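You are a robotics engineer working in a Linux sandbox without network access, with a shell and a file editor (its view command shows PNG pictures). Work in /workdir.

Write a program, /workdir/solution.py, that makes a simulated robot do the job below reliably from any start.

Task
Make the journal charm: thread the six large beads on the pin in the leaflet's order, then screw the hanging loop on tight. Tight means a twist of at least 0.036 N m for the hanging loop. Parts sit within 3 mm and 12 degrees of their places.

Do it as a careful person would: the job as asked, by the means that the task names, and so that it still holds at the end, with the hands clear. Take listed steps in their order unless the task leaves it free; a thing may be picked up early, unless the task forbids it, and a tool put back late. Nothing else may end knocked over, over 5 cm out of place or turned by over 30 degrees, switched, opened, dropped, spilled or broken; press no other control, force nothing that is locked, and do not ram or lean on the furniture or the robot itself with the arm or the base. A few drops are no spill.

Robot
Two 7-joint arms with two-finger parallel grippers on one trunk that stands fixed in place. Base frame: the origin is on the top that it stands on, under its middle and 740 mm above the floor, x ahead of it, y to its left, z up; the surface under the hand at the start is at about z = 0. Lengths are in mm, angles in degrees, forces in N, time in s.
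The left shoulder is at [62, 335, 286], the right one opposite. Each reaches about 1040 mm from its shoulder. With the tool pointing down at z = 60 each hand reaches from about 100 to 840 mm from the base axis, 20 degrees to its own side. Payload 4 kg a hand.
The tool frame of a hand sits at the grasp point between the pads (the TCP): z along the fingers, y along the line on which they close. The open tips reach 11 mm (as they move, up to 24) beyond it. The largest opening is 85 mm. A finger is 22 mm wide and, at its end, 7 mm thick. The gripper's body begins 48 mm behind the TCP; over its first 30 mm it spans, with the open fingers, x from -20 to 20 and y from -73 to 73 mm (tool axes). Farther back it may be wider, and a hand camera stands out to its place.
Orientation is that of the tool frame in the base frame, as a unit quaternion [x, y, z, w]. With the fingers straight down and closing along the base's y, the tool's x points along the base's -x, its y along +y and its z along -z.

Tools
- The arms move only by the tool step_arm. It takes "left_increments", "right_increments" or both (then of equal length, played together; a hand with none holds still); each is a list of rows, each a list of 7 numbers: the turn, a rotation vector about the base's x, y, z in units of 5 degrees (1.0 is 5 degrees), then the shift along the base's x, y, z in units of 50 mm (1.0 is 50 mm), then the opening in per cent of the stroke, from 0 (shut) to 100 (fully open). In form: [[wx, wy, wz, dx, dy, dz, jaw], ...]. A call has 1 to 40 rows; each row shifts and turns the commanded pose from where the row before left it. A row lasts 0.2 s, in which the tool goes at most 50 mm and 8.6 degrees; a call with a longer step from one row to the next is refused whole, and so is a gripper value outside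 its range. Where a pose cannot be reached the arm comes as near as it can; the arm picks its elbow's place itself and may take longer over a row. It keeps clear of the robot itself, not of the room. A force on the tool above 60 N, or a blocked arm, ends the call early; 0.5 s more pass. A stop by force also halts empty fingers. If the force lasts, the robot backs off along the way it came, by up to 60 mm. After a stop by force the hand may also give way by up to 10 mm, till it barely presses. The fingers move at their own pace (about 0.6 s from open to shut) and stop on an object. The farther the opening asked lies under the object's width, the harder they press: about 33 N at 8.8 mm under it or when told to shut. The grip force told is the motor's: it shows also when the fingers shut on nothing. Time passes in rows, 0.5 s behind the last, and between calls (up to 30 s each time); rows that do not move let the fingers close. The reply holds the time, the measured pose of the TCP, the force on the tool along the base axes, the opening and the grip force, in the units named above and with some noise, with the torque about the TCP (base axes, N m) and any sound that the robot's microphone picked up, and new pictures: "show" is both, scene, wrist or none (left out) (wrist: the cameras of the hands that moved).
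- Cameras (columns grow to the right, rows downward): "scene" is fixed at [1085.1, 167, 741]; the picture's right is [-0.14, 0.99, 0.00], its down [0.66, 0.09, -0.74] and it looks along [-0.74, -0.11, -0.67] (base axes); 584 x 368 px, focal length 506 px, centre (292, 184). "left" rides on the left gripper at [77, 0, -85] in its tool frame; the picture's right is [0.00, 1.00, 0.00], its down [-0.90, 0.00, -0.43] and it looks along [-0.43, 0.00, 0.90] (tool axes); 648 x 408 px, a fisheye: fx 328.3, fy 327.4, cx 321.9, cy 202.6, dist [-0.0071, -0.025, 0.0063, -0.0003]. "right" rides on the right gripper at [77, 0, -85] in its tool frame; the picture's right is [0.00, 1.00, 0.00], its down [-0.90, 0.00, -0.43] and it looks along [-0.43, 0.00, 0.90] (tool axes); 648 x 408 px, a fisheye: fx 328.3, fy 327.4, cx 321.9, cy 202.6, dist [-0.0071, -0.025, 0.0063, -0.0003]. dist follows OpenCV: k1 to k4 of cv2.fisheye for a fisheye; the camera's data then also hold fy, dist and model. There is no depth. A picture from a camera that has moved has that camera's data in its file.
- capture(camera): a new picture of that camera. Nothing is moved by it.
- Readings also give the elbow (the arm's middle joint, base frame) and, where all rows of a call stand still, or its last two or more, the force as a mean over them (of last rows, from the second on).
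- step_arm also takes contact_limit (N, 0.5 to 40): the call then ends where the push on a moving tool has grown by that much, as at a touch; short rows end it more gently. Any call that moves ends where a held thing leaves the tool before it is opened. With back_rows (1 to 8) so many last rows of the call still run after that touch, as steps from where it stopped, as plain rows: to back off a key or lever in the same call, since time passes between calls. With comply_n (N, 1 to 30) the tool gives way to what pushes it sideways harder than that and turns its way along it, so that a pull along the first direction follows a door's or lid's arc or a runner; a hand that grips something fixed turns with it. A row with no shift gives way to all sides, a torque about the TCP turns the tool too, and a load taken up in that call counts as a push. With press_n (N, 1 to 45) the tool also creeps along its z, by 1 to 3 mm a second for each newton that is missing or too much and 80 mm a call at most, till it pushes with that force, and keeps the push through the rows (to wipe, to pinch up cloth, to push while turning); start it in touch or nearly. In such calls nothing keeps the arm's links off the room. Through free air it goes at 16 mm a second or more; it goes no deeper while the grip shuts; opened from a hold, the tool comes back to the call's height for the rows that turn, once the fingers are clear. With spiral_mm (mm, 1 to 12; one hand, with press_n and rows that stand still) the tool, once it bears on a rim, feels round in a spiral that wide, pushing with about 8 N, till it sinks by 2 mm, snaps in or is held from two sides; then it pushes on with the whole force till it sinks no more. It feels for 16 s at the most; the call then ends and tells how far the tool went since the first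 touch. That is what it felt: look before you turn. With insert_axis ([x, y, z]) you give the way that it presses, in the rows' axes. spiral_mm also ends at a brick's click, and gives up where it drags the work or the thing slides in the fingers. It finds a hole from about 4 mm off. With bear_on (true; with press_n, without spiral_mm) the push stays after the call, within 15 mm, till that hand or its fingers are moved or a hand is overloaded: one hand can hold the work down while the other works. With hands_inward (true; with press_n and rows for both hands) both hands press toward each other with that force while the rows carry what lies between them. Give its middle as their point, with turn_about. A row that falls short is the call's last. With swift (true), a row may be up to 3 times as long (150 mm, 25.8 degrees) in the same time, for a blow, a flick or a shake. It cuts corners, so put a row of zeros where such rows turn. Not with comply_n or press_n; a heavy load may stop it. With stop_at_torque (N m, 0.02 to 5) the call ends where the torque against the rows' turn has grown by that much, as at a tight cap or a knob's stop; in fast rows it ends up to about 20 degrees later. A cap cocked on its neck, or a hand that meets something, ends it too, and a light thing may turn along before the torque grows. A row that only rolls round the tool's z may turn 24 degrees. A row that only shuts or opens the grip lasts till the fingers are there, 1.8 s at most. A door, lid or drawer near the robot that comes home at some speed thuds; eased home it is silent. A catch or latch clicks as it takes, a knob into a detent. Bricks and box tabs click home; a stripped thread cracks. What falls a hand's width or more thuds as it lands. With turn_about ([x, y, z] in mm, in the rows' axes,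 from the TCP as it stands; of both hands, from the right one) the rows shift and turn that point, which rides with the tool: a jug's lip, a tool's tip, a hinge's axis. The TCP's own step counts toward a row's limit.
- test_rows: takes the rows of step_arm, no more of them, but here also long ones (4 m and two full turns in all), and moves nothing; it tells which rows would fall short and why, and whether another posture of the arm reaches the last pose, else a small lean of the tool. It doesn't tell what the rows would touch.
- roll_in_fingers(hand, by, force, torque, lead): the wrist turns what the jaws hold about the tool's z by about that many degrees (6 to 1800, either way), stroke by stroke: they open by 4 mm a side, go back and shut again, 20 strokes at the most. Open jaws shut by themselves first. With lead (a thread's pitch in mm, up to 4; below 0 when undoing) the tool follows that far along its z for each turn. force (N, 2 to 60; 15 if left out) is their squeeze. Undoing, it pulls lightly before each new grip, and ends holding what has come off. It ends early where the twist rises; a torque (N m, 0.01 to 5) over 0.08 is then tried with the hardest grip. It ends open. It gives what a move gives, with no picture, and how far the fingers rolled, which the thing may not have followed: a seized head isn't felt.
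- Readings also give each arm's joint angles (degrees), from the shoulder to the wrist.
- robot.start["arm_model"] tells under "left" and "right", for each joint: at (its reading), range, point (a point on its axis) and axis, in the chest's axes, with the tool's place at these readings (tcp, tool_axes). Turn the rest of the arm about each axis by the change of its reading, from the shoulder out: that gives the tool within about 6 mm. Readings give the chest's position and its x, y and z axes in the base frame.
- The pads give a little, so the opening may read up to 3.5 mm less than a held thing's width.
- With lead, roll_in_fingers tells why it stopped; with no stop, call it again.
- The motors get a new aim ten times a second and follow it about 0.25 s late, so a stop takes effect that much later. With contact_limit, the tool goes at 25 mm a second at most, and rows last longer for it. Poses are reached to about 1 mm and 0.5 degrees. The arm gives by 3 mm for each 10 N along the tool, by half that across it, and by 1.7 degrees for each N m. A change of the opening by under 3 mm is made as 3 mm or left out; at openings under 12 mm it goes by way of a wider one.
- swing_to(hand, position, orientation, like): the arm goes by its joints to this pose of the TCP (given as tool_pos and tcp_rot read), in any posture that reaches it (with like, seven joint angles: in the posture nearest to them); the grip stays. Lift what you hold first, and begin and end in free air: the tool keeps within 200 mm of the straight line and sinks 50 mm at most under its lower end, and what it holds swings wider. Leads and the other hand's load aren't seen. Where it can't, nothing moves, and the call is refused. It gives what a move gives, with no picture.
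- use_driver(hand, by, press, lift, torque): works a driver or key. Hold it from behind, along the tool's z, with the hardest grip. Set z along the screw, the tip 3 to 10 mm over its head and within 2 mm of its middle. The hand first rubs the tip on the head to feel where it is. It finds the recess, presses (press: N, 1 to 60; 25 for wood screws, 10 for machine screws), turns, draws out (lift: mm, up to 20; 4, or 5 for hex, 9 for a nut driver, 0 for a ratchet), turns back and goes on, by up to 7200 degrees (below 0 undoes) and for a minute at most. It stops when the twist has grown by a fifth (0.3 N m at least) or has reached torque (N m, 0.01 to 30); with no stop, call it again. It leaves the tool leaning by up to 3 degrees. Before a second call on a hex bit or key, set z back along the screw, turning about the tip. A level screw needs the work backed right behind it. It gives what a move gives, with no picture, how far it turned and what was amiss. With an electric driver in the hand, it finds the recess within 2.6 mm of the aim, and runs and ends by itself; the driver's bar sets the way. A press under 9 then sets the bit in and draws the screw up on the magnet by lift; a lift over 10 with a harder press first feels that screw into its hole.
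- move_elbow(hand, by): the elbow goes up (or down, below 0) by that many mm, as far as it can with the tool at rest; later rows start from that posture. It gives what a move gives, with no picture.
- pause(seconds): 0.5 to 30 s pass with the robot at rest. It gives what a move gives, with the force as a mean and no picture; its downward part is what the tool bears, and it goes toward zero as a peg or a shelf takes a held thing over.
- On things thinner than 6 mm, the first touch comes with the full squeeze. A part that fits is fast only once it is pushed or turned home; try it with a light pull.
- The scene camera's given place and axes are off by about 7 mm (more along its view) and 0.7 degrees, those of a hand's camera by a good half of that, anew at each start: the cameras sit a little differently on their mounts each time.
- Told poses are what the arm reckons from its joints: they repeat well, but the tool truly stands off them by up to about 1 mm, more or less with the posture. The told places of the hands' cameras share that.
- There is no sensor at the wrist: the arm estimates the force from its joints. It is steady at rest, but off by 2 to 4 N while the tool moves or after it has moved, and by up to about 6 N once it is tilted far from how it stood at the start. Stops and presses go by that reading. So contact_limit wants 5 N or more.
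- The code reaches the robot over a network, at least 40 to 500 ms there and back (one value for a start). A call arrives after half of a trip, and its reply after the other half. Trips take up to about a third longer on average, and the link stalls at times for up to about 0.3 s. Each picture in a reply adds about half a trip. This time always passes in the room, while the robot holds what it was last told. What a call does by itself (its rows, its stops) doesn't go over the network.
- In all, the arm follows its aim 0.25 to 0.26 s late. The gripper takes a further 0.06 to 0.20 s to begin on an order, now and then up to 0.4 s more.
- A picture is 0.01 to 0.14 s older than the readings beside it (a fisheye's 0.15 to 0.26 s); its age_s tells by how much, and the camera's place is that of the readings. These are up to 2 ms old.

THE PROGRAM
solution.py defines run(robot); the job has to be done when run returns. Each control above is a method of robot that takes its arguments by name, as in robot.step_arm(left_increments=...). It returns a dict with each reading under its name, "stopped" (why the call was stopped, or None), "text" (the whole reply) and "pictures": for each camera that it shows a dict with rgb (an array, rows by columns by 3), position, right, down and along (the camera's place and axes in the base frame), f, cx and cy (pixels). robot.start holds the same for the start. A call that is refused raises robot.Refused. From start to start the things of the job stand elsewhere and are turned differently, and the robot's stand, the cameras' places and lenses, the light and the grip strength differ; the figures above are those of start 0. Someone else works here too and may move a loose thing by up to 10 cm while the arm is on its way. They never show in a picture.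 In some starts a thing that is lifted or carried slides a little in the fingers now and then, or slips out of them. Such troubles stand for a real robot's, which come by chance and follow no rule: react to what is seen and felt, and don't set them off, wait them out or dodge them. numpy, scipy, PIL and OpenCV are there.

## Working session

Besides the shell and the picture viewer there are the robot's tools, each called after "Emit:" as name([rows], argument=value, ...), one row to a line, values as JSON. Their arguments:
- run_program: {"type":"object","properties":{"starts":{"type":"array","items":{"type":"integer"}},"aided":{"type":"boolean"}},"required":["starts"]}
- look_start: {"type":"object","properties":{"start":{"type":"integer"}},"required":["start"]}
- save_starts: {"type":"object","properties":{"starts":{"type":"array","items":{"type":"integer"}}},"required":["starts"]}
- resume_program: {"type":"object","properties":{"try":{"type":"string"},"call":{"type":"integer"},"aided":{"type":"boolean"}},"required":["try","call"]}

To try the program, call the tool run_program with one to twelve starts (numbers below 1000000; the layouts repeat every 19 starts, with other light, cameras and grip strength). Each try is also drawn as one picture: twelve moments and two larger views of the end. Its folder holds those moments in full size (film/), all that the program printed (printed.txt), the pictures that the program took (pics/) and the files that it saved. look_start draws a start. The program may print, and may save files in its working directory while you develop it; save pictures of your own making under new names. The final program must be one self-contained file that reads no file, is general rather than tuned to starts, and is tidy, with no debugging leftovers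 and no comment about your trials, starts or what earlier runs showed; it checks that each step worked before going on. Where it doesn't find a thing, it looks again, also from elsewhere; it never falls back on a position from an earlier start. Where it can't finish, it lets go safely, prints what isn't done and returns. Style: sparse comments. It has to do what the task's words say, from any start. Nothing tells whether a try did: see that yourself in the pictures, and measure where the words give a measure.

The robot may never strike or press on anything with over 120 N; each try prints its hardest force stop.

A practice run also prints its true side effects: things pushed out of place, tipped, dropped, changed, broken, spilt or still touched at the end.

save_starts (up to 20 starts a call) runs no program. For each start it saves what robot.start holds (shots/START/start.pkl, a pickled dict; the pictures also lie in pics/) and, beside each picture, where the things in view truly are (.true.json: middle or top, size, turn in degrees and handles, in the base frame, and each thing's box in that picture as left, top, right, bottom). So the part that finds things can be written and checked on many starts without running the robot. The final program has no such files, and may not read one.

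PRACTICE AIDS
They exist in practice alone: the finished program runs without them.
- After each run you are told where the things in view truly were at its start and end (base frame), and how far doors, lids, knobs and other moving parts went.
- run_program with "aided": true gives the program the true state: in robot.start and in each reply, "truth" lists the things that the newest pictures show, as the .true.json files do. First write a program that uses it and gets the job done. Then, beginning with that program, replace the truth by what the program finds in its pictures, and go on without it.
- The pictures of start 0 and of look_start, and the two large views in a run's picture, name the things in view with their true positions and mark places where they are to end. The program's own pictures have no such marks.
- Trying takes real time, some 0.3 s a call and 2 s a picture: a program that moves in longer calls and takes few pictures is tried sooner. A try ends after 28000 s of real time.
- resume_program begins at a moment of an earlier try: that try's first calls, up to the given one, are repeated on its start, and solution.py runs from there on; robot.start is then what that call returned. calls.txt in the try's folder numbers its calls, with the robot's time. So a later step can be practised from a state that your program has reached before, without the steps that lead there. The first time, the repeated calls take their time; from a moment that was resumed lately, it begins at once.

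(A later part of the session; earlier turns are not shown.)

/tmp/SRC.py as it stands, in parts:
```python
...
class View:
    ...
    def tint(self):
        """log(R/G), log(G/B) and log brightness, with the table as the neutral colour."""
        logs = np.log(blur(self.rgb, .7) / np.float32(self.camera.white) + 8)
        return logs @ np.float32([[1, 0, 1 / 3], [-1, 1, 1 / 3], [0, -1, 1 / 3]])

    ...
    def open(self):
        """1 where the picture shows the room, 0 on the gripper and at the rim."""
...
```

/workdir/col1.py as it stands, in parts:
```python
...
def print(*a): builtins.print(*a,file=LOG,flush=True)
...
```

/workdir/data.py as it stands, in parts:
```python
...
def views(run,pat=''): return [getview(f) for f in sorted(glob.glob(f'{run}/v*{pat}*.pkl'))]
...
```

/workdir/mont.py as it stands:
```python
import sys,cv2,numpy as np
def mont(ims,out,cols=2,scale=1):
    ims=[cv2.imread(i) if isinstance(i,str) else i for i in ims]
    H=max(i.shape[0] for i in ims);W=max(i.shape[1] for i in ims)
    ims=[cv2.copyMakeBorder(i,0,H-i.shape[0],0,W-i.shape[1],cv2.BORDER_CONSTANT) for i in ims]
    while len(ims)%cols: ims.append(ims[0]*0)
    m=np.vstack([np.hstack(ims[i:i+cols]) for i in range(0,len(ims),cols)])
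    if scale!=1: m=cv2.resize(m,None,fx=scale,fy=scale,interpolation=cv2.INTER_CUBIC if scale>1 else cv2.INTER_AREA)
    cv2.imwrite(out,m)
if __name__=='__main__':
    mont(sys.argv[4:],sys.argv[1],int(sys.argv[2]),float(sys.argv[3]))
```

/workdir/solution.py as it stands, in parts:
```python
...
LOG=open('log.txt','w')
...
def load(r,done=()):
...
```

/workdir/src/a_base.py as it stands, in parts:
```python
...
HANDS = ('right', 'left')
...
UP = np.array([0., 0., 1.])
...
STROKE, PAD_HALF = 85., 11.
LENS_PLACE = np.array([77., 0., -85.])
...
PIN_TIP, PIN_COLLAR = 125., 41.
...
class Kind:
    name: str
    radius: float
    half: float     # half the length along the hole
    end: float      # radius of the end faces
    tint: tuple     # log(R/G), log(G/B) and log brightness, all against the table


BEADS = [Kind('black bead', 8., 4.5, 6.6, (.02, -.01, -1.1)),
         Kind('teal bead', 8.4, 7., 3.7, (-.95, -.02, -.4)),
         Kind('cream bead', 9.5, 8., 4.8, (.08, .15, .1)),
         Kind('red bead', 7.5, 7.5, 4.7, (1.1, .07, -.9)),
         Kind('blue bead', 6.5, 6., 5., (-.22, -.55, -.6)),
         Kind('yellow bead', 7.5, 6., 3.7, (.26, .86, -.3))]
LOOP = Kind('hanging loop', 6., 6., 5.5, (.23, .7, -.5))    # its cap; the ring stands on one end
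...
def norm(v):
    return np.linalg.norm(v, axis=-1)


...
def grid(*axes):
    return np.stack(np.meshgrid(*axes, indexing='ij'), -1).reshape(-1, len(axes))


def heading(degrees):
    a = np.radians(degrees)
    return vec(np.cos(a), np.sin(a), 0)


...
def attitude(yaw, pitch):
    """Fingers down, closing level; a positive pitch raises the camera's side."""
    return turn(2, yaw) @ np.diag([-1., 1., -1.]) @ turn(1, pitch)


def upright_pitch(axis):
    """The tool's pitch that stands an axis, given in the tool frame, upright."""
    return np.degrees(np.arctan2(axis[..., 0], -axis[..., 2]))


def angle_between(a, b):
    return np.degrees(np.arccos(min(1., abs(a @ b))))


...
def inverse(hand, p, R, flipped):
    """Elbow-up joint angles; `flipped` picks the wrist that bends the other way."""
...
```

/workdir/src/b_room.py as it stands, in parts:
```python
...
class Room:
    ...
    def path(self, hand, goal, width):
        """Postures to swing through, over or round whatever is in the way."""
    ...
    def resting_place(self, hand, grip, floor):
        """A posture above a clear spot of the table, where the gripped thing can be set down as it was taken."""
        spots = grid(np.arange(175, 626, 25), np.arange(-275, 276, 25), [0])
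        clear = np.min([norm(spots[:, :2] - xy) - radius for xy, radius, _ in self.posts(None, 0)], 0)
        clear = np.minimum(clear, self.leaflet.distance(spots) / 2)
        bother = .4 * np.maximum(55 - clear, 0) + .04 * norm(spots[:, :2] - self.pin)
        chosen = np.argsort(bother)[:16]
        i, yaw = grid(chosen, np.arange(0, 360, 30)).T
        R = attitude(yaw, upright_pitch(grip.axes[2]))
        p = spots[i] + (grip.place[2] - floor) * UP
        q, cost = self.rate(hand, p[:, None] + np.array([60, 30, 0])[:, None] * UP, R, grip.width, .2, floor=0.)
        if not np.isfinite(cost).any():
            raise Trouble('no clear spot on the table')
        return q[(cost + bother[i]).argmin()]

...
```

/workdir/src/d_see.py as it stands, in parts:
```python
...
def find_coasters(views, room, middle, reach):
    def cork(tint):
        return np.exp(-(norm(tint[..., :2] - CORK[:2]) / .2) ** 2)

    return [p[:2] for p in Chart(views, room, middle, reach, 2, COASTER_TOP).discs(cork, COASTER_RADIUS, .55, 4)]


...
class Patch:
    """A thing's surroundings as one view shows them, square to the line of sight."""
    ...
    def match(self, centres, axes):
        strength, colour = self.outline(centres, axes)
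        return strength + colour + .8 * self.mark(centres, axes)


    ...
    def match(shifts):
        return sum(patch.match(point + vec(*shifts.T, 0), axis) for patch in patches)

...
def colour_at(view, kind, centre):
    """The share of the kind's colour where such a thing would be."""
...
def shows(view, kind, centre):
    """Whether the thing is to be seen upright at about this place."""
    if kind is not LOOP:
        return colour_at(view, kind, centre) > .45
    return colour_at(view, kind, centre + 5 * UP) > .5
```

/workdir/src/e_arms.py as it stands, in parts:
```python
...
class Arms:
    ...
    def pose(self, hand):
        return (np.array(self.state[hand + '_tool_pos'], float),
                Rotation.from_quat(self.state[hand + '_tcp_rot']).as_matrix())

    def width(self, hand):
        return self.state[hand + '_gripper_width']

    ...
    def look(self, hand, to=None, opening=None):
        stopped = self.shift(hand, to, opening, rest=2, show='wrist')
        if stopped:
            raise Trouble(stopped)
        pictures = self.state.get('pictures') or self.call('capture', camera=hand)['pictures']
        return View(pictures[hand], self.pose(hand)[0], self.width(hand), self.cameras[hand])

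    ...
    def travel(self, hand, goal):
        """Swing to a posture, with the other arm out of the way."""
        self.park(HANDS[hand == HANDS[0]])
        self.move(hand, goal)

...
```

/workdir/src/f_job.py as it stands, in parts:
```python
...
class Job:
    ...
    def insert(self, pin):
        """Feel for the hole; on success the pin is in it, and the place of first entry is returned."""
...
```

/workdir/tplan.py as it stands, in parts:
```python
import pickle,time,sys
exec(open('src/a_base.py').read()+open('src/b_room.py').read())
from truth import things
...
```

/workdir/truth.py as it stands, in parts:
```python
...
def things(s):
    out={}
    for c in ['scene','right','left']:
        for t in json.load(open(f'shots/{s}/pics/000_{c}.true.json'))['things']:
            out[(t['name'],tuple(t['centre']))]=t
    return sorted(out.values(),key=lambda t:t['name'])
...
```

```bash
cd /workdir && cat src/e_arms.py src/f_job.py
```

```text
# ---------------------------------------------------------------- motion

class Arms:
    def __init__(self, robot, room):
        self.robot, self.room = robot, room
        self.state = {}
        self.note(robot.start)
        self.aim = {hand: self.pose(hand) for hand in HANDS}
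        self.opening = {hand: min(self.width(hand), STROKE) for hand in HANDS}
        self.cameras = {hand: Camera() for hand in HANDS}

    def note(self, reply):
        self.state.update(reply)
        self.room.joints = {hand: np.array(self.state[hand + '_joint angles'], float) for hand in HANDS}
        return reply

    def call(self, control, **arguments):
        try:
            return self.note(getattr(self.robot, control)(**arguments))
        except self.robot.Refused as refusal:
            raise Trouble(str(refusal))

    def pose(self, hand):
        return (np.array(self.state[hand + '_tool_pos'], float),
                Rotation.from_quat(self.state[hand + '_tcp_rot']).as_matrix())

    def width(self, hand):
        return self.state[hand + '_gripper_width']

    def shift(self, hand, to=None, opening=None, step=25., rest=0, **options):
        """A straight move without a turn; returns why it was stopped, or None."""
        start, R = self.aim[hand]
        to = start if to is None else np.asarray(to, float)
        if opening is not None:
            self.opening[hand] = float(np.clip(opening, 0, STROKE))
        jaw = min(100., 100 * self.opening[hand] / STROKE)
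        count = min(int(np.ceil(norm(to - start) / step)), 40 - rest)
        rows = [[0, 0, 0, *map(float, (to - start) / count / 50), jaw] for _ in range(count)]
        rows += [[0, 0, 0, 0, 0, 0, jaw]] * max(rest, 1 - count)
        stopped = self.call('step_arm', **{hand + '_increments': rows}, **options)['stopped']
        self.aim[hand] = (self.pose(hand)[0] if stopped else to, R)
        return stopped

    def look(self, hand, to=None, opening=None):
        stopped = self.shift(hand, to, opening, rest=2, show='wrist')
        if stopped:
            raise Trouble(stopped)
        pictures = self.state.get('pictures') or self.call('capture', camera=hand)['pictures']
        return View(pictures[hand], self.pose(hand)[0], self.width(hand), self.cameras[hand])

    def rise(self, hand, height):
        place = self.aim[hand][0]
        if place[2] < height:
            self.shift(hand, np.r_[place[:2], height])

    def swing(self, hand, q, splits=2):
        _, _, p, R = forward(hand, q)
        try:
            stopped = self.call('swing_to', hand=hand, position=p.tolist(), like=q.tolist(),
                                orientation=Rotation.from_matrix(R).as_quat().tolist())['stopped']
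        except Trouble:
            if not splits:
                raise
            self.swing(hand, (self.room.joints[hand] + q) / 2, splits - 1)
            return self.swing(hand, q, splits - 1)
        self.aim[hand] = (p, R)
        if stopped or norm(self.pose(hand)[0] - p) > 8:
            self.aim[hand] = self.pose(hand)
            raise Trouble(stopped or 'the %s arm fell short' % hand)

    def move(self, hand, goal):
        for q in self.room.path(hand, goal, self.width(hand)):
            self.swing(hand, q)

    def park(self, hand):
        if abs(self.room.joints[hand] - PARK).max() > 3:
            self.move(hand, PARK)

    def travel(self, hand, goal):
        """Swing to a posture, with the other arm out of the way."""
        self.park(HANDS[hand == HANDS[0]])
        self.move(hand, goal)

    def can_reach(self, hand, to):
        """Whether a straight move there keeps clear of everything."""
        start, R = self.aim[hand]
        q = inverse(hand, np.linspace(start, to, 6), R, self.room.joints[hand][5] < 0)
        smooth = abs(np.diff(q, axis=0)).max() < 20 and joint_room(q).min() > 3
        return smooth and self.room.clearance(hand, q, self.width(hand))[:, 1:].min() > 6


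# ---------------------------------------------------------------- the job

SURVEY = {'right': ((300, -110, 0), (330, -60, 180), (580, -20, 180)),
          'left': ((300, 170, 0), (330, 150, 180), (580, 130, 180))}
SECOND_SURVEY = {'right': ((250, -150, 270), (520, -120, 270), (420, -50, 90)),
                 'left': ((250, 150, 90), (520, 150, 90), (420, 50, 270))}
PROBES = np.array([(0, 0), (1.6, 0), (-1.6, 0), (0, 1.6), (0, -1.6), (3.2, 0), (-3.2, 0)])
LOOKING_WIDTH = 34.
CAP_GRIP_HEIGHT = 148.5
TWIST, THREAD_PITCH = .06, .45


class Job:
    def __init__(self, robot):
        self.room = Room()
        self.arms = Arms(robot, self.room)
        self.order = None
        self.hand = HANDS[0]
        self.load = None        # the thing in the fingers, and its grip
        self.doubted = []       # (kind, place) that did not bear a close look
        self.pin_fixes = []
        self.tight = False

    def loose(self):
        return [kind for kind in BEADS if kind not in self.room.stack] + [LOOP] * (not self.room.capped)

    def retry(self, count, step, *arguments):
        for attempt in range(count):
            try:
                return step(*arguments)
            except Trouble as trouble:
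                print('  %s' % trouble)
                if attempt == count - 1:
                    raise
                self.recover()

    def recover(self):
        """Leave the hand empty and above the work."""
        place = self.arms.aim[self.hand][0]
        if place[2] < 70:
            self.arms.rise(self.hand, 80)
        elif self.room.pin is not None and norm(place[:2] - self.room.pin) < 35:
            self.arms.rise(self.hand, PIN_TIP + 55)
        if self.load and self.holding():
            self.retry_put_down()
        self.load = None

    # ------------------------------------------------------------ looking

    def view(self, target, distances, **choices):
        self.hand, q = self.room.viewpoint(target, distances, LOOKING_WIDTH, **choices)
        if abs(self.arms.opening[self.hand] - LOOKING_WIDTH) > 10:
            self.arms.shift(self.hand, opening=LOOKING_WIDTH)
        self.arms.travel(self.hand, q)
        return self.arms.look(self.hand)

    def sweep(self, stations):
        views = {hand: [] for hand in HANDS}
        for self.hand in HANDS:
            for x, y, yaw in stations[self.hand]:
                R = attitude(yaw, 25)
                self.arms.travel(self.hand, inverse(self.hand, np.array([x, y, 450]) - R @ LENS_PLACE, R, False))
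                views[self.hand].append(self.arms.look(self.hand, opening=STROKE))
        return views

    def survey(self):
        room = self.room
        room.leaflet = room.pin = None
        for hand in HANDS:
            self.arms.rise(hand, 400)
        self.arms.park(HANDS[0])
        by_hand = self.sweep(SURVEY)
        for hand in HANDS:
            calibrate(by_hand[hand])
        views = sum(by_hand.values(), [])
        for again in (True, False):
            room.leaflet = find_leaflet(views, room)
            room.pin = find_stand(views, room)
            if room.leaflet is not None and room.pin is not None:
                room.coasters = find_coasters(views, room, (400, 0), 480)
                return self.notice(views, (400, 0), 440, 2)
            room.leaflet = room.pin = None
            if again:
                views += sum(self.sweep(SECOND_SURVEY).values(), [])
        raise Trouble('the leaflet or the stand was not found')

    def read_leaflet(self):
        leaflet = self.room.leaflet
        for aside, distance in ((0, 430), (20, 400), (-20, 400)):
            view = self.view(leaflet.face_point(*np.array([0., 160.])), (distance, distance + 50),
                             yaws=leaflet.facing + 180 + aside + np.array([0, 10, -10, 20, -20]), pitches=(-25, -15))
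            self.order = read_order(view, leaflet)
            if self.order:
                return print('order: ' + ', '.join(kind.name for kind in self.order))
        raise Trouble('the leaflet could not be read')

    def views_around(self, target, distances, enough):
        views, first = [], self.room.dice.uniform(0, 360)
        for yaw in first + np.array([0, 90, 180, 270]):
            try:
                views.append(self.view(target, distances, yaws=yaw + np.arange(-30, 31, 10), pitches=(-30, -15, 0)))
            except Trouble as trouble:
                print('  %s' % trouble)
            if len(views) == enough:
                break
        if not views:
            raise Trouble('no view from the side')
        return views

    def locate_pin(self):
        place, fit = find_pin(self.views_around(np.r_[self.room.pin, 90], (200, 240), 3), self.room, 6)
        if fit < .6:
            raise Trouble('the pin was not seen on its stand')
        self.room.pin = place

    def notice(self, views, middle, reach, step, wanted=None):
        """Bring the things and the clutter up to date; only the wanted or a lost thing may turn up elsewhere."""
        def near(point, places, distance=14):
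            return any(norm(point[:2] - place[:2]) < distance for place in places)

        room = self.room
        found = Chart(views, room, middle, reach, step, 9).parts(self.loose())
        last = room.things.pop(wanted, None)
        for kind, candidates in found.items():
            if kind in room.things:
                continue
            taken = [thing.centre for thing in room.things.values()] + [p for k, p in self.doubted if k is kind]
            fitting = [(score + .2 * (kind is wanted and last is not None and near(point, [last.centre])), point)
                       for score, point in candidates
                       if not near(point, taken) and score > (.5 if near(point, room.clutter) else .33)]
            if fitting:
                point = max(fitting, key=lambda f: f[0])[1]
                floor = room.floor_at(point)
                room.things[kind] = Thing(kind, np.r_[point[:2], floor + kind.half], floor=floor)
        known = [thing.centre for thing in room.things.values()]
        room.clutter = [point for point in room.clutter if not near(point, known, 10)]
        for kind, candidates in found.items():
            for score, point in candidates:
                if score > (.2 if abs(kind.tint[0]) > .5 else .5) and not near(point, known + room.clutter):
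                    room.clutter.append(np.r_[point[:2], room.floor_at(point) + 6])

    def look_for(self, kind, target, distances):
        room = self.room
        view = self.view(target, distances)
        for coaster in find_coasters([view], room, target, 240):
            room.coasters = [c for c in room.coasters if norm(c - coaster) > 140] + [coaster]
        self.notice([view], target, distances[0] * .7, distances[0] / 190, kind)
        return view

    def find(self, kind):
        """A near view of the thing, wherever it now is."""
        room = self.room
        start = room.things[kind].centre if kind in room.things else self.arms.aim[self.hand][0] * [1, 1, 0]
        stations = grid((150, 400, 650), (-200, 20, 240), (0,))
        stations = stations[room.leaflet.distance(stations) > 30]
        for station in [None, start, *stations[np.argsort(norm(stations - start))]]:
            if station is not None:
                try:
                    self.look_for(kind, station, (380, 430, 330))
                except Trouble as trouble:
                    print('  %s' % trouble)
            for _ in range(3):
                if kind not in room.things:
                    break
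                target = room.things[kind].centre
                view = self.look_for(kind, target, (220, 260, 300))
                if kind in room.things and norm(room.things[kind].centre - target) < 25:
                    return view
        self.doubted = []
        raise Trouble('the %s was not found' % kind.name)

    def inspect(self, kind, closely):
        """Find the thing and measure how it lies."""
        room = self.room
        views = [self.find(kind)]
        thing = room.things[kind]
        ground = np.r_[thing.centre[:2], thing.floor]
        axis, plainness = find_axis(views, kind, ground)
        if closely or plainness < .5 or (kind is not LOOP and axis[2] < 1):
            views += self.views_around(thing.centre, (170, 200), 4)
            axis, plainness = find_axis(views, kind, ground)
        centre, filled, _ = find_centre(views, kind, resting(kind, ground, axis), axis)
        if filled < .3:
            self.doubted.append((kind, ground))
            for other in [k for k in room.things if k is kind or norm(np.subtract(k.tint, kind.tint)) < .4]:
                room.clutter.append(room.things.pop(other).centre)
            raise Trouble('that was not the %s' % kind.name)
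        room.things[kind] = Thing(kind, centre, axis, thing.floor)
        return room.things[kind]

    # ------------------------------------------------------------ handling

    def holding(self):
        thing, _ = self.load
        return self.arms.width(self.hand) > self.arms.opening[self.hand] + .7 \
            and self.arms.state[self.hand + '_grip_force'] > 4

    def check_hold(self):
        if not self.holding():
            raise Trouble('the %s is not in the fingers' % self.load[0].kind.name)

    def measure_from_above(self, thing, grip):
        """The thing as the gripping hand sees it; next to a coaster's edge a second view tells what it lies on."""
        arms, room, kind = self.arms, self.room, thing.kind
        views, above = [arms.look(grip.hand, opening=grip.width)], arms.aim[grip.hand][0]
        floors = {room.floor_at(thing.centre + offset) for offset in 5 * circle(8)} | {thing.floor}
        if len(floors) > 1:
            aside = [to for to in above + 55 * circle(8) if arms.can_reach(grip.hand, to)]
            if aside:
                views.append(arms.look(grip.hand, min(aside, key=lambda to: to @ grip.axes[:, 0])))
                arms.shift(grip.hand, above)
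        fits = {floor: find_centre(views, kind, thing.centre + (floor - thing.floor) * UP, thing.axis)
                for floor in floors}
        floor = max(fits, key=lambda f: fits[f][2] + .1 * (f == thing.floor))
        centre, filled, _ = fits[floor]
        if filled < .25:
            raise Trouble('the %s has moved' % kind.name)
        return Thing(kind, centre, thing.axis, floor)

    def pick(self, thing, grip, thread):
        arms, room, kind = self.arms, self.room, thing.kind
        hand = self.hand = grip.hand
        if arms.opening[hand] != grip.width:
            arms.shift(hand, opening=grip.width)
        for last in (False, True):
            arms.travel(hand, inverse(hand, grip.place + 45 * UP, grip.axes, grip.flipped))
            before, thing = thing, self.measure_from_above(thing, grip)
            room.things[kind] = thing
            grip.place = grip.place + thing.centre - before.centre
            if thing.floor == before.floor and norm(thing.centre - before.centre) < 2.5:
                break
            grip = room.grips(thing, (hand,), thread)
            if last or grip.hand is None:
                raise Trouble('the %s is not where it was' % kind.name)
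        arms.shift(hand, grip.place + 14 * UP)
        if arms.shift(hand, grip.place, step=3, contact_limit=8) and arms.aim[hand][0][2] > grip.place[2] + 2:
            raise Trouble('the fingers met something beside the %s' % kind.name)
        view = arms.look(hand)
        centre, filled, _ = find_centre([view], kind, thing.centre, thing.axis)
        if filled < .3 or norm(centre - thing.centre) > 2.5:
            centre = thing.centre
        grip.held = view.to_tool((centre + thing.centre) / 2) * [1, 0, 1]
        arms.shift(hand, opening=2 * min(extent(kind, grip.axis[1]), kind.radius) - 5, rest=2)
        self.load = thing, grip
        if not self.holding():
            arms.shift(hand, opening=grip.width)
            self.load = None
            raise Trouble('the %s was missed' % kind.name)
        del room.things[kind]
        arms.shift(hand, grip.place + 70 * UP, step=12)
        self.check_hold()

    def put_down(self):
        arms, room, hand = self.arms, self.room, self.hand
        thing, grip = self.load
        arms.travel(hand, room.resting_place(hand, grip, thing.floor))
        above, R = arms.aim[hand]
        arms.shift(hand, above - 45 * UP)
        arms.shift(hand, above - 59.7 * UP, step=2, contact_limit=7)
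        centre = arms.pose(hand)[0] + R @ grip.held
        arms.shift(hand, opening=grip.width, rest=2)
        self.load = None
        room.things[thing.kind] = Thing(thing.kind, centre)
        arms.shift(hand, above)

    def retry_put_down(self):
        for _ in range(3):
            try:
                return self.put_down()
            except Trouble as trouble:
                print('  %s' % trouble)
                if not self.load or not self.holding():
                    return
        raise Trouble('the %s could not be set down' % self.load[0].kind.name)

    def go_over_pin(self):
        thing, grip = self.load
        postures, costs = self.room.threading_poses(self.hand, thing.kind, grip.held, upright_pitch(grip.axis))
        for i in np.argsort(costs)[:min(4, np.isfinite(costs).sum())]:
            try:
                return self.arms.travel(self.hand, postures[i])
            except Trouble as trouble:
                print('  %s' % trouble)
                self.check_hold()
        raise Trouble('no way to hold the %s over the pin' % thing.kind.name)

    def side_steps(self):
        """Places to the left and right from which the pin shows past the fingers."""
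        above, R = self.arms.aim[self.hand]
        back = -55 * max(R[2, 0], 0) * R[:, 2] * [1, 1, 0]
        for sign in (1, -1):
            choices = [above + back + sign * aside * R[:, 1] for aside in (40, 28)]
            yield next((to for to in choices if self.arms.can_reach(self.hand, to)), None)

    def take_aim(self):
        """The pin's place as this posture sees it; the grip is corrected for any slide."""
        arms, room, hand = self.arms, self.room, self.hand
        thing, grip = self.load
        above = arms.aim[hand][0]
        views = [arms.look(hand, to) for to in list(self.side_steps()) if to is not None]
        views.append(arms.look(hand, above))
        self.check_hold()
        pin, fit = find_pin(views, room, 1.2)
        if fit < .6 or norm(pin - room.pin) > 4:
            pin = room.pin
        elif abs(upright_pitch(grip.axis)) < 35:
            self.pin_fixes.append(pin)
            room.pin = np.mean(self.pin_fixes, 0)
        grip.held, grip.axis = find_in_hand(views[-1:], thing.kind, grip.held, grip.axis)
        return pin

    def insert(self, pin):
        """Feel for the hole; on success the pin is in it, and the place of first entry is returned."""
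        arms, hand = self.arms, self.hand
        thing, grip = self.load
        kind, R = thing.kind, arms.aim[hand][1]
        entry = np.r_[pin, PIN_TIP] - R @ (grip.held - kind.half * grip.axis)
        depth, enough = (4.5, 2.) if kind is LOOP else (2 * kind.half + 4, 5.)
        for place in entry + PROBES @ [np.cross(UP, R[:, 1]), R[:, 1]]:
            arms.shift(hand, place + 5 * UP, step=4, contact_limit=8)
            arms.shift(hand, place - depth * UP, step=1, contact_limit=6)
            self.check_hold()
            if place[2] - arms.pose(hand)[0][2] > enough:
                return place
            arms.shift(hand, place + 5 * UP)
        arms.shift(hand, entry + HOVER * UP)

    def release_on_pin(self, entry):
        """Guide a bead down as far as the hand has room, and let go."""
        arms, room, hand = self.arms, self.room, self.hand
        kind, (place, R) = self.load[0].kind, arms.aim[hand]
        width = 2 * kind.radius + 8
        depths = np.arange(entry[2] - place[2] + 2, PIN_TIP - room.stack_top() - 3, 2.)
        if kind is not LOOP and len(depths) and depths[0] > 2 * kind.half + 5:
            q = inverse(hand, entry - depths[:, None] * UP, R, room.joints[hand][5] < 0)
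            small, large = room.clearance(hand, q, width, kind)
            depths = depths[np.cumprod((small > 2) & (large > 8) & (joint_room(q) > 3)) > 0]
            if len(depths):
                arms.shift(hand, entry - depths[-1] * UP, step=4, contact_limit=8)
        arms.shift(hand, opening=width, rest=2)
        self.load = None
        arms.shift(hand, entry + (HOVER + 20 * (kind is LOOP)) * UP)

    def on_pin(self, kind):
        """Whether the thing sits on top of the stack; if the hand can't tell from where it is, it looks again."""
        centre = np.r_[self.room.pin, self.room.stack_top() + kind.half + 3 * (kind is LOOP)]
        if shows(self.arms.look(self.hand), kind, centre):
            return True
        return any(shows(view, kind, centre) for view in self.views_around(centre, (190, 230), 2))

    def mount(self, kind):
        room = self.room
        self.attempts += 1
        thing = self.inspect(kind, self.attempts > 2)
        grip = room.grips(thing)
        if grip.cost > 30 and self.attempts < 5:
            handier = room.grips(thing, thread=False)
            if handier.cost + 15 < grip.cost:
                self.pick(thing, handier, False)
                self.retry_put_down()
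                thing = self.inspect(kind, False)
                grip = room.grips(thing)
        if grip.hand is None:
            raise Trouble('no way to take the %s' % kind.name)
        self.pick(thing, grip, True)
        for _ in range(3):
            self.go_over_pin()
            pin = self.take_aim()
            lean = self.arms.aim[self.hand][1] @ self.load[1].axis
            if abs(self.load[1].axis[1]) > .35:
                raise Trouble('the %s sits askew in the fingers' % kind.name)
            entry = self.insert(pin) if angle_between(lean, UP) < 22 else None
            if entry is not None:
                break
        else:
            raise Trouble('the hole of the %s was not found' % kind.name)
        self.release_on_pin(entry)
        room.capped = kind is LOOP
        if not self.on_pin(kind):
            room.capped = False
            raise Trouble('the %s is not on the pin' % kind.name)
        if kind is not LOOP:
            room.stack.append(kind)
        print('%s is on the pin' % kind.name)

    def tighten(self):
        arms, room = self.arms, self.room
        if not room.capped:
            self.mount(LOOP)
        place, yaws = np.r_[room.pin, CAP_GRIP_HEIGHT], np.arange(0, 360, 15.)
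        places = np.tile([place + 35 * UP, place], (len(yaws), 1, 1))
        plans = [(cost + .03 * abs(q[6]), hand, q) for hand in HANDS
                 for q, cost in zip(*room.rate(hand, places, attitude(yaws, 0), 24, .3, LOOP))]
        cost, self.hand, q = min(plans, key=lambda plan: plan[0])
        if not np.isfinite(cost):
            raise Trouble('no way to reach the loop from above')
        hand = self.hand
        arms.travel(hand, q)
        arms.shift(hand, opening=24)
        if arms.shift(hand, place, step=3, contact_limit=8):
            raise Trouble('the fingers met the loop')
        total = 0
        for _ in range(10):
            reply = arms.call('roll_in_fingers', hand=hand, by=450, force=15, torque=TWIST, lead=THREAD_PITCH)
            arms.aim[hand], arms.opening[hand] = arms.pose(hand), arms.width(hand)
            rolled, stopped = reply['fingers rolled'], reply['stopped'] or ''
            total += rolled
            self.tight = 'twist' in stopped and rolled < 30
            if self.tight or 'nothing' in stopped:
                break
            arms.shift(hand, place - min(3, total / 800) * UP)
        arms.shift(hand, opening=26)
        arms.shift(hand, place + 40 * UP)
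        room.capped = self.on_pin(LOOP)
        self.tight &= room.capped
        if not self.tight:
            raise Trouble('the loop is not tight')
        print('hanging loop is tight')

    def work(self):
        self.retry(2, self.survey)
        self.retry(2, self.read_leaflet)
        self.retry(3, self.locate_pin)
        for kind in self.order + [LOOP]:
            self.attempts = 0
            self.retry(10, self.mount, kind)
        self.retry(4, self.tighten)

    def finish(self):
        for step in (self.recover, *[partial(self.arms.park, hand) for hand in HANDS]):
            try:
                step()
            except Trouble as trouble:
                print('  %s' % trouble)


def run(robot):
    job = Job(robot)
    try:
        job.work()
    except Trouble as trouble:
        left = ['thread the ' + kind.name for kind in job.order or BEADS if kind not in job.room.stack]
        print('stopped: %s. Not done: %s' % (trouble, ', '.join(left + ['screw the hanging loop on tight'])))
    job.finish()
```

```bash
cd /workdir && cat col1.py data.py && ls runs | tail -30 && cat tcap.py
```

```text
import pickle
np.set_printoptions(precision=1,suppress=True,linewidth=170)
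TRUTH={}
LOG=open('log.txt','w')
import builtins
def print(*a): builtins.print(*a,file=LOG,flush=True)
class DArms(Arms):
    n=0; tag=''
    def note(s,r):
        for t in r.get('truth') or []:
            TRUTH[t['name']+(str(round(t['centre'][0]/150))+str(round(t['centre'][1]/150)) if 'cork' in t['name'] else '')]=t
        if r.get('stopped'): print('  STOP',r['time'],r['stopped'][:160])
        return super().note(r)
    def look(s,hand,to=None,opening=None,tag=''):
        v=super().look(hand,to,opening)
        pickle.dump(dict(P=s.state['pictures'][hand],tool=v.tool,width=v.width,hand=hand,truth=dict(TRUTH),now=s.state.get('truth'),tag=tag,q=s.room.joints[hand]),open(f'v{s.n:03d}_{tag}.pkl','wb')); s.n+=1
        return v
def load(r,done=()):
    r.coasters=[]; r.clutter=[]
    for t in TRUTH.values():
        c=np.array(t['centre']); n=t['name']
        if n=='leaflet':
            f=t['yaw']-90; r.leaflet=Leaflet(np.r_[c[:2],0]+96.5*heading(f),f)
        elif n=='charm pin': r.pin=c[:2]
        elif 'cork' in n: r.coasters.append(c[:2])
        elif 'small' in n: r.clutter.append(c)
        else:
            for k in BEADS+[LOOP]:
                if k.name in n and k not in done:
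                    tl=np.radians(t['tilt']); ax=np.cos(tl)*UP+np.sin(tl)*heading(t['yaw']-90); r.things[k]=Thing(k,c-5.5*ax*(k is LOOP),ax,6. if t['foot_top_z'][0]>3 else 0.)
def brass(v,X):
    c=np.log(sample(v.rgb,v.project(X))+8); return (c[...,1]-c[...,2]).mean()
def run(robot):
    room=Room(); A=DArms(robot,room)
    for h in HANDS: A.rise(h,400)
    for h in HANDS: A.park(h)
    for h,ys in(('right',(-110,-60,-20)),('left',(170,150,130))):
        A.take_turn(h)
        for x,y,yaw in zip((300,330,580),ys,(0,180,180)):
            R=attitude(yaw,25); p=np.array([x,y,450.])-R@LENS_PLACE
            A.travel(h,inverse(h,p,R,False)); A.look(h,tag='survey')
    load(room); A.park('left')
    L=room.leaflet
    h,q=room.viewpoint(L.face_point(np.array(0.),np.array(160.)),(430,480),85,yaws=L.facing+180+np.array([0,10,-10,20,-20]),pitches=(-25,-15))
    A.take_turn(h); A.travel(h,q); A.look(h,tag='leaflet'); last=h
    for k in BEADS+[LOOP]:
      for attempt in range(3):
        try:
            name=k.name.split()[0]
            load(room,room.stack); th=room.things[k]
            J=room.joints; room.joints={h:PARK for h in HANDS}
            g=room.grips(th)
            if not g.hand: print(name,'no grip'); room.joints=J; break
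            h=g.hand
            _,q=room.viewpoint(th.centre,(230,270),g.width,hands=(h,)); room.joints=J
            A.take_turn(h); A.shift(h,opening=g.width); A.travel(h,q); v=A.look(h,tag=name+'_wide')
            c0=th.centre; load(room,room.stack); th=room.things[k]
            if norm(th.centre-c0)>2: print('MOVED',name,c0,th.centre)
            if k is LOOP and abs(th.axis[2])<.5:
                m=th.centre+5.5*th.axis; o=grid([5,6.5,8],[-2,0,2]); o=o[:,:1]*th.axis+o[:,1:]*np.cross(th.axis,UP)
                if brass(v,m+o)>brass(v,m-o): th=room.things[k]=Thing(k,m+5.5*th.axis,-th.axis,th.floor); print('flip')
            g=room.grips(th,hands=(h,))
            print(name,th.centre,th.axis,'cost %.1f'%g.cost,h,g.held,g.pitch,A.state['time'])
            if not g.hand: continue
            A.travel(h,inverse(h,g.place+45*UP,g.axes,g.flipped)); A.look(h,opening=g.width,tag=name+'_hover')
            fw=unit(g.axes[:,1]@turn(2,90)); fw=np.cross(g.axes[:,1],-UP); sd=g.axes[:,1]
            for a,b in((-55,0),(-35,35),(-35,-35),(0,45),(0,-45),(30,0)):
                t=g.place+45*UP+a*fw+b*sd
                if np.isfinite(room.rate(h,np.linspace(g.place+45*UP,t,4)[None],g.axes[None],g.width,6)[1][0]):
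                    A.look(h,t,tag=name+'_side'); A.shift(h,g.place+45*UP); break
            A.shift(h,g.place+12*UP); A.shift(h,g.place,step=3,contact_limit=8)
            A.look(h,tag=name+'_pre'); print('  at',A.pose(h)[0]-g.place)
            A.shift(h,opening=2*k.radius-5,rest=2); A.look(h,tag=name+'_grip'); print('  width',A.width(h),A.state[h+'_grip_force'])
            held=(th.centre-A.pose(h)[0])@g.axes*[1,0,1]
            A.shift(h,g.place+70*UP); del room.things[k]
            q,c=room.threading_poses(h,k,held,g.pitch); c=c+.02*norm((q-room.joints[h])*[1,1,1,1,1,1,.3]); q=q[c.argmin()]
            A.travel(h,q); A.look(h,tag=name+'_above'); p,R=A.aim[h]; print('  above',A.pose(h)[0]-p,q,room.joints[h],A.width(h))
            for b in(40,-40): A.look(h,p+b*R[:,1],tag=name+'_pin')
            tr=[t for t in TRUTH.values() if k.name in t['name'] and 'small' not in t['name']][0]
            A.shift(h,p); A.look(h,p-(HOVER-4)*UP,tag=name+'_near')
            tr=[t for t in TRUTH.values() if k.name in t['name'] and 'small' not in t['name']][0]; print('  near',A.pose(h)[0]-A.aim[h][0],tr['centre'],tr['tilt'])
            depth=4.5 if k is LOOP else 2*k.half+4
            for a,b in((0,0),(1.5,0),(-1.5,0),(0,1.5),(0,-1.5)):
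                o=p+a*np.cross(R[:,1],-UP)+b*R[:,1]
                A.shift(h,o-(HOVER-3)*UP)
                st=A.shift(h,o-(HOVER+depth)*UP,step=1,contact_limit=6); got=p[2]-HOVER-A.pose(h)[0][2]; print('  in',a,b,got,A.state[h+'_force'])
                if got>2.2: break
                A.shift(h,o-(HOVER-3)*UP)
            if k is not LOOP:
                d=np.arange(depth,PIN_TIP-room.stack_top()-1.5,2.); 
                if len(d):
                    qs=inverse(h,o-(HOVER+d)[:,None]*UP,R,q[5]<0); s,l=room.clearance(h,qs,2*k.radius+8,k); ok=(s>2)&(l>8)&(joint_room(qs)>3)
                    d=d[:len(d) if ok.all() else max(1,ok.argmin())][-1]; A.shift(h,o-(HOVER+d)*UP,step=4,contact_limit=8); print('  lowered',d,A.state[h+'_force'])
            A.shift(h,opening=2*k.radius+8,rest=2)
            if k is LOOP: room.capped=True
            else: room.stack.append(k)
            A.look(h,p+(20 if k is LOOP else 0)*UP,tag=name+'_done')
            tr=[t for t in TRUTH.values() if k.name in t['name'] and 'small' not in t['name']][0]; print('  done',tr['centre'],tr['tilt'])
            if norm(np.array(tr['centre'][:2])-room.pin)<3 and tr['centre'][2]>40: break
            if k is LOOP: room.capped=False
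            else: room.stack.pop()
        except Trouble as e:
            print('TROUBLE',e); A.rise(h,120); A.shift(h,rest=5)
    if room.capped:
        yaws=np.arange(0,360,15.); R=attitude(yaws,0); p=np.r_[room.pin,148.5]
        q,c=room.rate(h,np.tile(p+np.array([[0,0,35],[0,0,0]]),(len(yaws),1,1)),R,22,.3,LOOP); c=c+.03*abs(q[:,6]); q=q[c.argmin()]
        A.travel(h,q); A.look(h,opening=24,tag='cap_above'); R=A.aim[h][1]
        for b in(40,-40): A.look(h,p+35*UP+b*R[:,1],tag='cap_side')
        A.shift(h,p+35*UP); A.shift(h,p,step=3,contact_limit=8); A.look(h,tag='cap_pre')
        tot=0
        for i in range(9):
            o=A.note(robot.roll_in_fingers(hand=h,by=450,force=15,torque=.06,lead=.45)); tot+=o['fingers rolled']; print(o['fingers rolled'],o['stopped'],A.pose(h)[0],A.state[h+'_force'],A.width(h),TRUTH['hanging loop']['centre'],TRUTH['hanging loop']['yaw'])
            if o['stopped'] and o['fingers rolled']<30: break
            A.aim[h]=A.pose(h); A.opening[h]=A.width(h); A.shift(h,p-min(3,tot/800)*UP)
        A.aim[h]=A.pose(h); A.look(h,p+40*UP,opening=26,tag='cap_done'); A.park(h)
    print('time',A.state['time'])
import pickle,glob,os,time,sys
def load_src(parts='a_base b_room c_cam d_see'.split(),g=None):
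    src=''.join(open(f'/workdir/src/{p}.py').read() for p in parts if os.path.exists(f'/workdir/src/{p}.py'))
    exec(compile(src,'SRC','exec'),g); open('/tmp/SRC.py','w').write(src)
load_src(g=globals())
from mont import mont
np.set_printoptions(precision=2,suppress=True,linewidth=190)
RUNS=['runs/010_start0']+[f'runs/011_start{s}' for s in range(1,10)]+[f'runs/012_start{s}' for s in range(10,19)]
def cams(run):
    f=run+'/cam.pk'
    return {h:Camera(*c) for h,c in pickle.load(open(f,'rb')).items()} if os.path.exists(f) else {h:Camera() for h in HANDS}
def getview(f):
    d=pickle.load(open(f,'rb')); v=View(d['P'],d['tool'],d['width'],cams(os.path.dirname(f))[d['hand']]); v.hand=d['hand']; v.truth=d['truth']; v.tag=d['tag']; v.f=f; v.now=d['now']; v.q=d['q']; return v
def views(run,pat=''): return [getview(f) for f in sorted(glob.glob(f'{run}/v*{pat}*.pkl'))]
def bgr(v): return np.ascontiguousarray(v.rgb[:,:,::-1]).astype(np.uint8)
def tthing(v,k):
    t=v.truth.get(('large ' if k is not LOOP else '')+k.name); return t
def troom(T):
    r=Room(); r.joints={h:np.array([0,-20,0,80,0,110,90.]) for h in HANDS}
    for t in T.values():
        c=np.array(t['centre']); n=t['name']
        if n=='leaflet':
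            f=t['yaw']-90; r.leaflet=Leaflet(np.r_[c[:2],0]+96.5*heading(f),f)
        elif n=='charm pin': r.pin=c[:2]
        elif 'cork' in n: r.coasters.append(c[:2])
        elif 'small' in n: r.clutter.append(c)
        else:
            for k in BEADS+[LOOP]:
                if k.name in n and c[2]<30:
                    tl=np.radians(t['tilt']); ax=np.cos(tl)*UP+np.sin(tl)*heading(t['yaw']-90); r.things[k]=Thing(k,c-5.5*ax*(k is LOOP),ax,6. if t['foot_top_z'][0]>3 else 0.)
    return r
def overlay(v,th,size=44,z=3.2,extra=None):
    p=Patch(v,th.kind,th.centre); span=np.arange(-size,size+1/z,1/z)*.4
    im=sample(v.rgb/v.camera.white.astype('f4'),v.project(th.centre+vec(span,span[:,None])@p.plane))
    im=np.ascontiguousarray((255*np.clip(im/255,0,1)**.7)[...,::-1]).astype(np.uint8)
    def put(X,c):
        for q in np.atleast_2d((p.pixel(X)-p.HALF+size)*z): cv2.circle(im,(int(round(q[0])),int(round(q[1]))),1,c,-1)
    for t,col in((extra,(0,255,0)),(th,(0,0,255))):
        if t is None: continue
        k=t.kind; reach=extent(k,t.axis@(p.RAYS@p.plane).T); sides=(np.arange(32)[:,None]+np.arange(-5,6))%32
        r=(reach[sides]/np.cos(np.arange(-5,6)*np.pi/16)).min(-1); put(t.centre+(r[:,None]*p.RAYS)@p.plane,col)
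        put(t.centre+k.half*np.sign(-t.axis@p.sight)*t.axis,col)
        if k is LOOP: put(t.centre+RING_OFFSET*t.axis,col)
    return im
def kind_of(v): return [k for k in BEADS+[LOOP] if k.name.startswith(v.tag.split('_')[0])][0]
002_start0
003_start1
004_start1
005_start1
006_start1
007_start1
008_start1
009_start1
009_start7
010_start0
011_start1
011_start2
011_start3
011_start4
011_start5
011_start6
011_start7
011_start8
011_start9
012_start10
012_start11
012_start12
012_start13
012_start14
012_start15
012_start16
012_start17
012_start18
from data import *
for i in range(19):
    out=[]
    for tag in('yellow_done','hanging_done','cap_above','cap_side','cap_done'):
        V=views(RUNS[i],tag)
        if not V: continue
        v=V[-1]; c=np.r_[troom(v.truth).pin,128]
        p=Patch(v,LOOP,c); o=grid(np.arange(-1.5,1.6,.5),np.arange(-1.5,1.6,.5),np.arange(-4,2.1,1)); m=p.match(c+o,UP); j=m.argmax()
        out.append('%s %.2f %.2f r%.2f z%.0f'%(tag[:8],colour_at(v,LOOP,c+7*UP),m[j],p.ring(c+o[j],UP),o[j,2]))
    print(i,' | '.join(out))
print('coasters')
for i in range(19):
    e=[]
    for v in views(RUNS[i],'wide'):
        r=troom(v.truth); t=r.things.get(kind_of(v))
        if t: e+=[round(float(min(norm(c-d) for d in r.coasters)),1) for c in find_coasters([v],r,t.centre,240)]
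    print(i,e)
print('decoys')
for i in range(19):
    e=[]
    for v in views(RUNS[i],'wide')[:3]:
        r=troom(v.truth)
        for t in v.truth.values():
            if 'small' in t['name']:
                c=np.array(t['centre']); k=BEADS[3] if 'red' in t['name'] else BEADS[1]
                if norm(c-v.lens)>270 or sample(v.open,v.project(c)[None])[0]<1: continue
                P=Chart([v],r,c,40,1.2,9).parts([k])[k]
                if not P: continue
                g=np.r_[P[0][1][:2],6]; ax,pl=find_axis([v],k,g); _,f,_=find_centre([v],k,resting(k,g,ax),ax); e.append('%s %.2f %.2f %.2f'%(k.name[:3],P[0][0],pl,f))
    print(i,e)
```

```bash
cd /workdir && python - <<'EOF'
import re
p='src/f_job.py'; s=open(p).read()
s=s.replace("""        room = self.room
        view = self.view(target, distances)
        for coaster in find_coasters([view], room, target, 240):
            room.coasters = [c for c in room.coasters if norm(c - coaster) > 140] + [coaster]
        self.notice""","""        view = self.view(target, distances)
        self.notice""")
s=s.replace("""        thing, _ = self.load
        return self.arms.width""","""        return self.arms.width""")
s=s.replace("""        self.tight = False

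    def loose""","""        self.attempts = 0
        self.tight = False

    def loose""")
s=s.replace("""        for self.hand in HANDS:
            for x, y, yaw in stations[self.hand]:
                R = attitude(yaw, 25)
                self.arms.travel(self.hand, inverse(self.hand, np.array([x, y, 450]) - R @ LENS_PLACE, R, False))
                views[self.hand].append(self.arms.look(self.hand, opening=STROKE))""","""        for hand in HANDS:
            for x, y, yaw in stations[hand]:
                R = attitude(yaw, 25)
                self.arms.travel(hand, inverse(hand, np.array([x, y, 450]) - R @ LENS_PLACE, R, False))
                views[hand].append(self.arms.look(hand, opening=STROKE))""")
s=s.replace("if filled < .3:\n            self.doubted","if filled < (.43 if kind.has_small_twin else .28):\n            self.doubted")
s=s.replace("if score > (.2 if abs(kind.tint[0]) > .5 else .5)","if score > (.2 if kind.has_small_twin else .5)")
open(p,'w').write(s)

p='src/a_base.py'; s=open(p).read()
s=s.replace("""all against the table

""","""all against the table
    has_small_twin: bool = False

""",1)
s=s.replace("(-.95, -.02, -.4))","(-.95, -.02, -.4), True)").replace("(1.1, .07, -.9))","(1.1, .07, -.9), True)")
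open(p,'w').write(s)

p='src/b_room.py'; s=open(p).read()
s=s.replace("""        i, yaw = grid(chosen, np.arange(0, 360, 30)).T
        R = attitude(yaw, upright_pitch(grip.axes[2]))""","""        i, yaw = grid(chosen, np.arange(0, 360, 30)).T
        R = attitude(yaw, upright_pitch(UP @ grip.axes))""")
open(p,'w').write(s)

p='src/d_see.py'; s=open(p).read()
s=s.replace("""    return colour_at(view, kind, centre + 5 * UP) > .5""","""    offsets = grid(np.arange(-1.5, 1.6, .5), np.arange(-1.5, 1.6, .5), np.arange(-4, 3))
    return Patch(view, kind, centre).match(centre + offsets, UP).max() > 2.1""")
open(p,'w').write(s)
EOF
grep -n "has_small" src/*; python - <<'EOF'
import sys; sys.path.insert(0,'/workdir')
from data import *
R=attitude(37.,20.); print(upright_pitch(UP@R), grid(np.array([1,2]),np.arange(0,360,30)).dtype)
EOF
grep -n "PIN_TIP\|stack_top" src/f_job.py | head -20; python -c "
import sys; sys.path.insert(0,'/workdir')
from data import *
print(PIN_COLLAR+sum(2*k.half for k in BEADS))"
```

```text
src/a_base.py:38:    has_small_twin: bool = False
src/f_job.py:140:                if score > (.2 if kind.has_small_twin else .5) and not near(point, known + room.clutter):
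src/f_job.py:181:        if filled < (.43 if kind.has_small_twin else .28):
20.0 int64
44:            self.arms.rise(self.hand, PIN_TIP + 55)
314:        entry = np.r_[pin, PIN_TIP] - R @ (grip.held - kind.half * grip.axis)
330:        depths = np.arange(entry[2] - place[2] + 2, PIN_TIP - room.stack_top() - 3, 2.)
343:        centre = np.r_[self.room.pin, self.room.stack_top() + kind.half + 3 * (kind is LOOP)]
119.0
```

```bash
cd /workdir && cat > dev.py <<'EOF'


import pickle, builtins, time as _time, traceback, inspect as _inspect
np.set_printoptions(precision=2,suppress=True,linewidth=170)
TRUTH={}; LOG=open('log.txt','w'); DEV=dict(n=0,t=0,job=None)
def dbg(*a): builtins.print('%6.1f'%DEV['t'],*a,file=LOG,flush=True)
def print(*a): dbg('##',*a); builtins.print(*a)
def tr(kind):
    t=TRUTH.get(('large ' if kind is not LOOP else '')+kind.name)
    if not t: return None
    tl=np.radians(t['tilt']); ax=np.cos(tl)*UP+np.sin(tl)*heading(t['yaw']-90)
    return np.array(t['centre'])-5.5*ax*(kind is LOOP),ax
def tpin():
    return np.array(TRUTH['charm pin']['centre'][:2]) if 'charm pin' in TRUTH else np.full(2,np.nan)
_note=Arms.note
def note(s,r):
    DEV['t']=r.get('time',DEV['t'])
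    for t in r.get('truth') or []:
        TRUTH[t['name']+(str(round(t['centre'][0]/150))+str(round(t['centre'][1]/150)) if 'cork' in t['name'] else '')]=t
    if r.get('stopped'): dbg('  STOP',r['stopped'][:140])
    txt=r.get('text') or ''
    for l in txt.splitlines():
        if 'sound' in l.lower() or 'heard' in l.lower(): dbg('  SOUND',l[:200])
    return _note(s,r)
Arms.note=note
_look=Arms.look
def look(s,hand,to=None,opening=None):
    v=_look(s,hand,to,opening)
    st=[f.function for f in _inspect.stack()[1:8] if f.function not in('view','<listcomp>','<genexpr>','retry','wrapped','look_for','views_around')]
    tag=DEV.get('kind','')+'_'+st[0]
    P=dict(s.state['pictures'][hand]); P['jpg']=cv2.imencode('.png',np.asarray(P.pop('rgb'),np.uint8),[cv2.IMWRITE_PNG_COMPRESSION,1])[1]
    pickle.dump(dict(P=P,tool=v.tool,width=v.width,hand=hand,truth=dict(TRUTH),now=s.state.get('truth'),tag=tag,q=s.room.joints[hand]),open('v%03d_%s.pkl'%(DEV['n'],tag),'wb'))
    dbg('  look',DEV['n'],tag,hand,v.tool); DEV['n']+=1
    return v
Arms.look=look
def wrap(owner,name,after=None,before=None):
    f=getattr(owner,name) if not isinstance(owner,dict) else owner[name]
    def wrapped(*a,**k):
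        if before: before(*a,**k)
        r=f(*a,**k)
        if after:
            try: after(r,*a,**k)
            except Exception: dbg(traceback.format_exc())
        return r
    if isinstance(owner,dict): owner[name]=wrapped
    else: setattr(owner,name,wrapped)
def err(th):
    t=tr(th.kind)
    return '' if t is None else 'ERR %s ang %.0f true axis %s'%(th.centre-t[0],angle_between(th.axis,t[1]),t[1])
def a_survey(r,j):
    pickle.dump({h:(c.shift,c.white) for h,c in j.arms.cameras.items()},open('cam.pk','wb'))
    dbg('survey',j.room.leaflet,j.room.pin,j.room.coasters,'clutter',j.room.clutter)
    for k,t in j.room.things.items(): dbg('   ',k.name,t.centre,err(t))
wrap(Job,'survey',a_survey)
wrap(Job,'locate_pin',lambda r,j:dbg('pin',j.room.pin,'ERR',j.room.pin-tpin()))
wrap(Job,'mount',before=lambda j,k:(DEV.update(kind=k.name.split()[0]),dbg('=== mount',k.name)))
wrap(Job,'inspect',lambda r,j,*a:dbg('inspect',r.centre,r.axis,r.floor,err(r)))
wrap(Job,'measure_from_above',lambda r,j,*a:dbg('above',r.centre,r.floor,err(r)))
wrap(Room,'grips',lambda g,*a,**k:dbg('grip cost %.1f'%g.cost,g.hand,g.held,g.axis,None if g.axis is None else 'pitch %.0f tilt %.0f'%(upright_pitch(UP@g.axes),upright_pitch(g.axis)),g.width,g.flipped))
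def inhand(j):
    th,g=j.load; t=tr(th.kind); p,R=j.arms.pose(j.hand)
    return 'held %s axis %s'%(g.held,g.axis)+('' if t is None else ' TRUE %s %s'%((t[0]-p)@R,t[1]@R))+' w %.1f f %.0f'%(j.arms.width(j.hand),j.arms.state[j.hand+'_grip_force'])
wrap(Job,'pick',lambda r,j,*a:dbg('picked w %.1f'%j.arms.width(j.hand),j.load[1].held))
wrap(Job,'take_aim',lambda r,j:dbg('aim',r,'ERR',r-tpin(),inhand(j)))
wrap(Job,'insert',lambda r,j,*a:dbg('insert',r,j.arms.pose(j.hand)[0]))
wrap(Job,'on_pin',lambda r,j,k:dbg('on_pin',r,tr(k)))
wrap(Job,'put_down',lambda r,j:dbg('put down',j.arms.pose(j.hand)[0]))
wrap(globals(),'find_axis',lambda r,*a:dbg('  axis',r,len(a[0])))
wrap(globals(),'find_centre',lambda r,*a:dbg('  centre',r[0],'%.2f %.2f'%r[1:]))
wrap(globals(),'find_pin',lambda r,*a:dbg('  find_pin',r[0],'%.2f'%r[1]))
wrap(Arms,'call',lambda r,s,c,**k:c=='roll_in_fingers' and dbg('roll',r['fingers rolled'],s.pose(k['hand'])[0],r[k['hand']+'_force'],r[k['hand']+'_torque']))
_run=run
def run(robot):
    t0=_time.process_time()
    try: _run(robot)
    except Exception:
        dbg(traceback.format_exc()); raise
    print('robot time %.0f cpu %.0f'%(DEV['t'],_time.process_time()-t0))
EOF
cat > mk.sh <<'EOF'
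#!/bin/bash
cd /workdir
cat src/a_base.py src/b_room.py src/c_cam.py src/d_see.py src/e_arms.py src/f_job.py "$@" > solution.py
python -m py_compile solution.py && wc -l solution.py
EOF
chmod +x mk.sh; tail -c 200 src/b_room.py | od -c | tail -3; tail -c 50 src/c_cam.py | od -c | tail -3; head -c 30 src/d_see.py; sed -i '1i\\n' src/d_see.py; head -4 src/d_see.py; ./mk.sh dev.py
python - <<'EOF'
p='/workdir/data.py'; s=open(p).read()
s=s.replace("d=pickle.load(open(f,'rb')); v=View","d=pickle.load(open(f,'rb'))\n    if 'jpg' in d['P']: d['P']['rgb']=cv2.imdecode(d['P']['jpg'],1)\n    v=View")
open(p,'w').write(s)
EOF
df -h /workdir | tail -1
```

```text
0000260   )  \n                                   r   e   t   u   r   n
0000300       b   e   s   t  \n  \n  \n
0000310
0000040   .   w   h   i   t   e   )       <       .   1   ]   ,       0
0000060   )  \n
0000062
# ----------------------------

# ---------------------------------------------------------------- finding things

1548 solution.py
/dev/vda        252G  3.5G   78G   5% /
```

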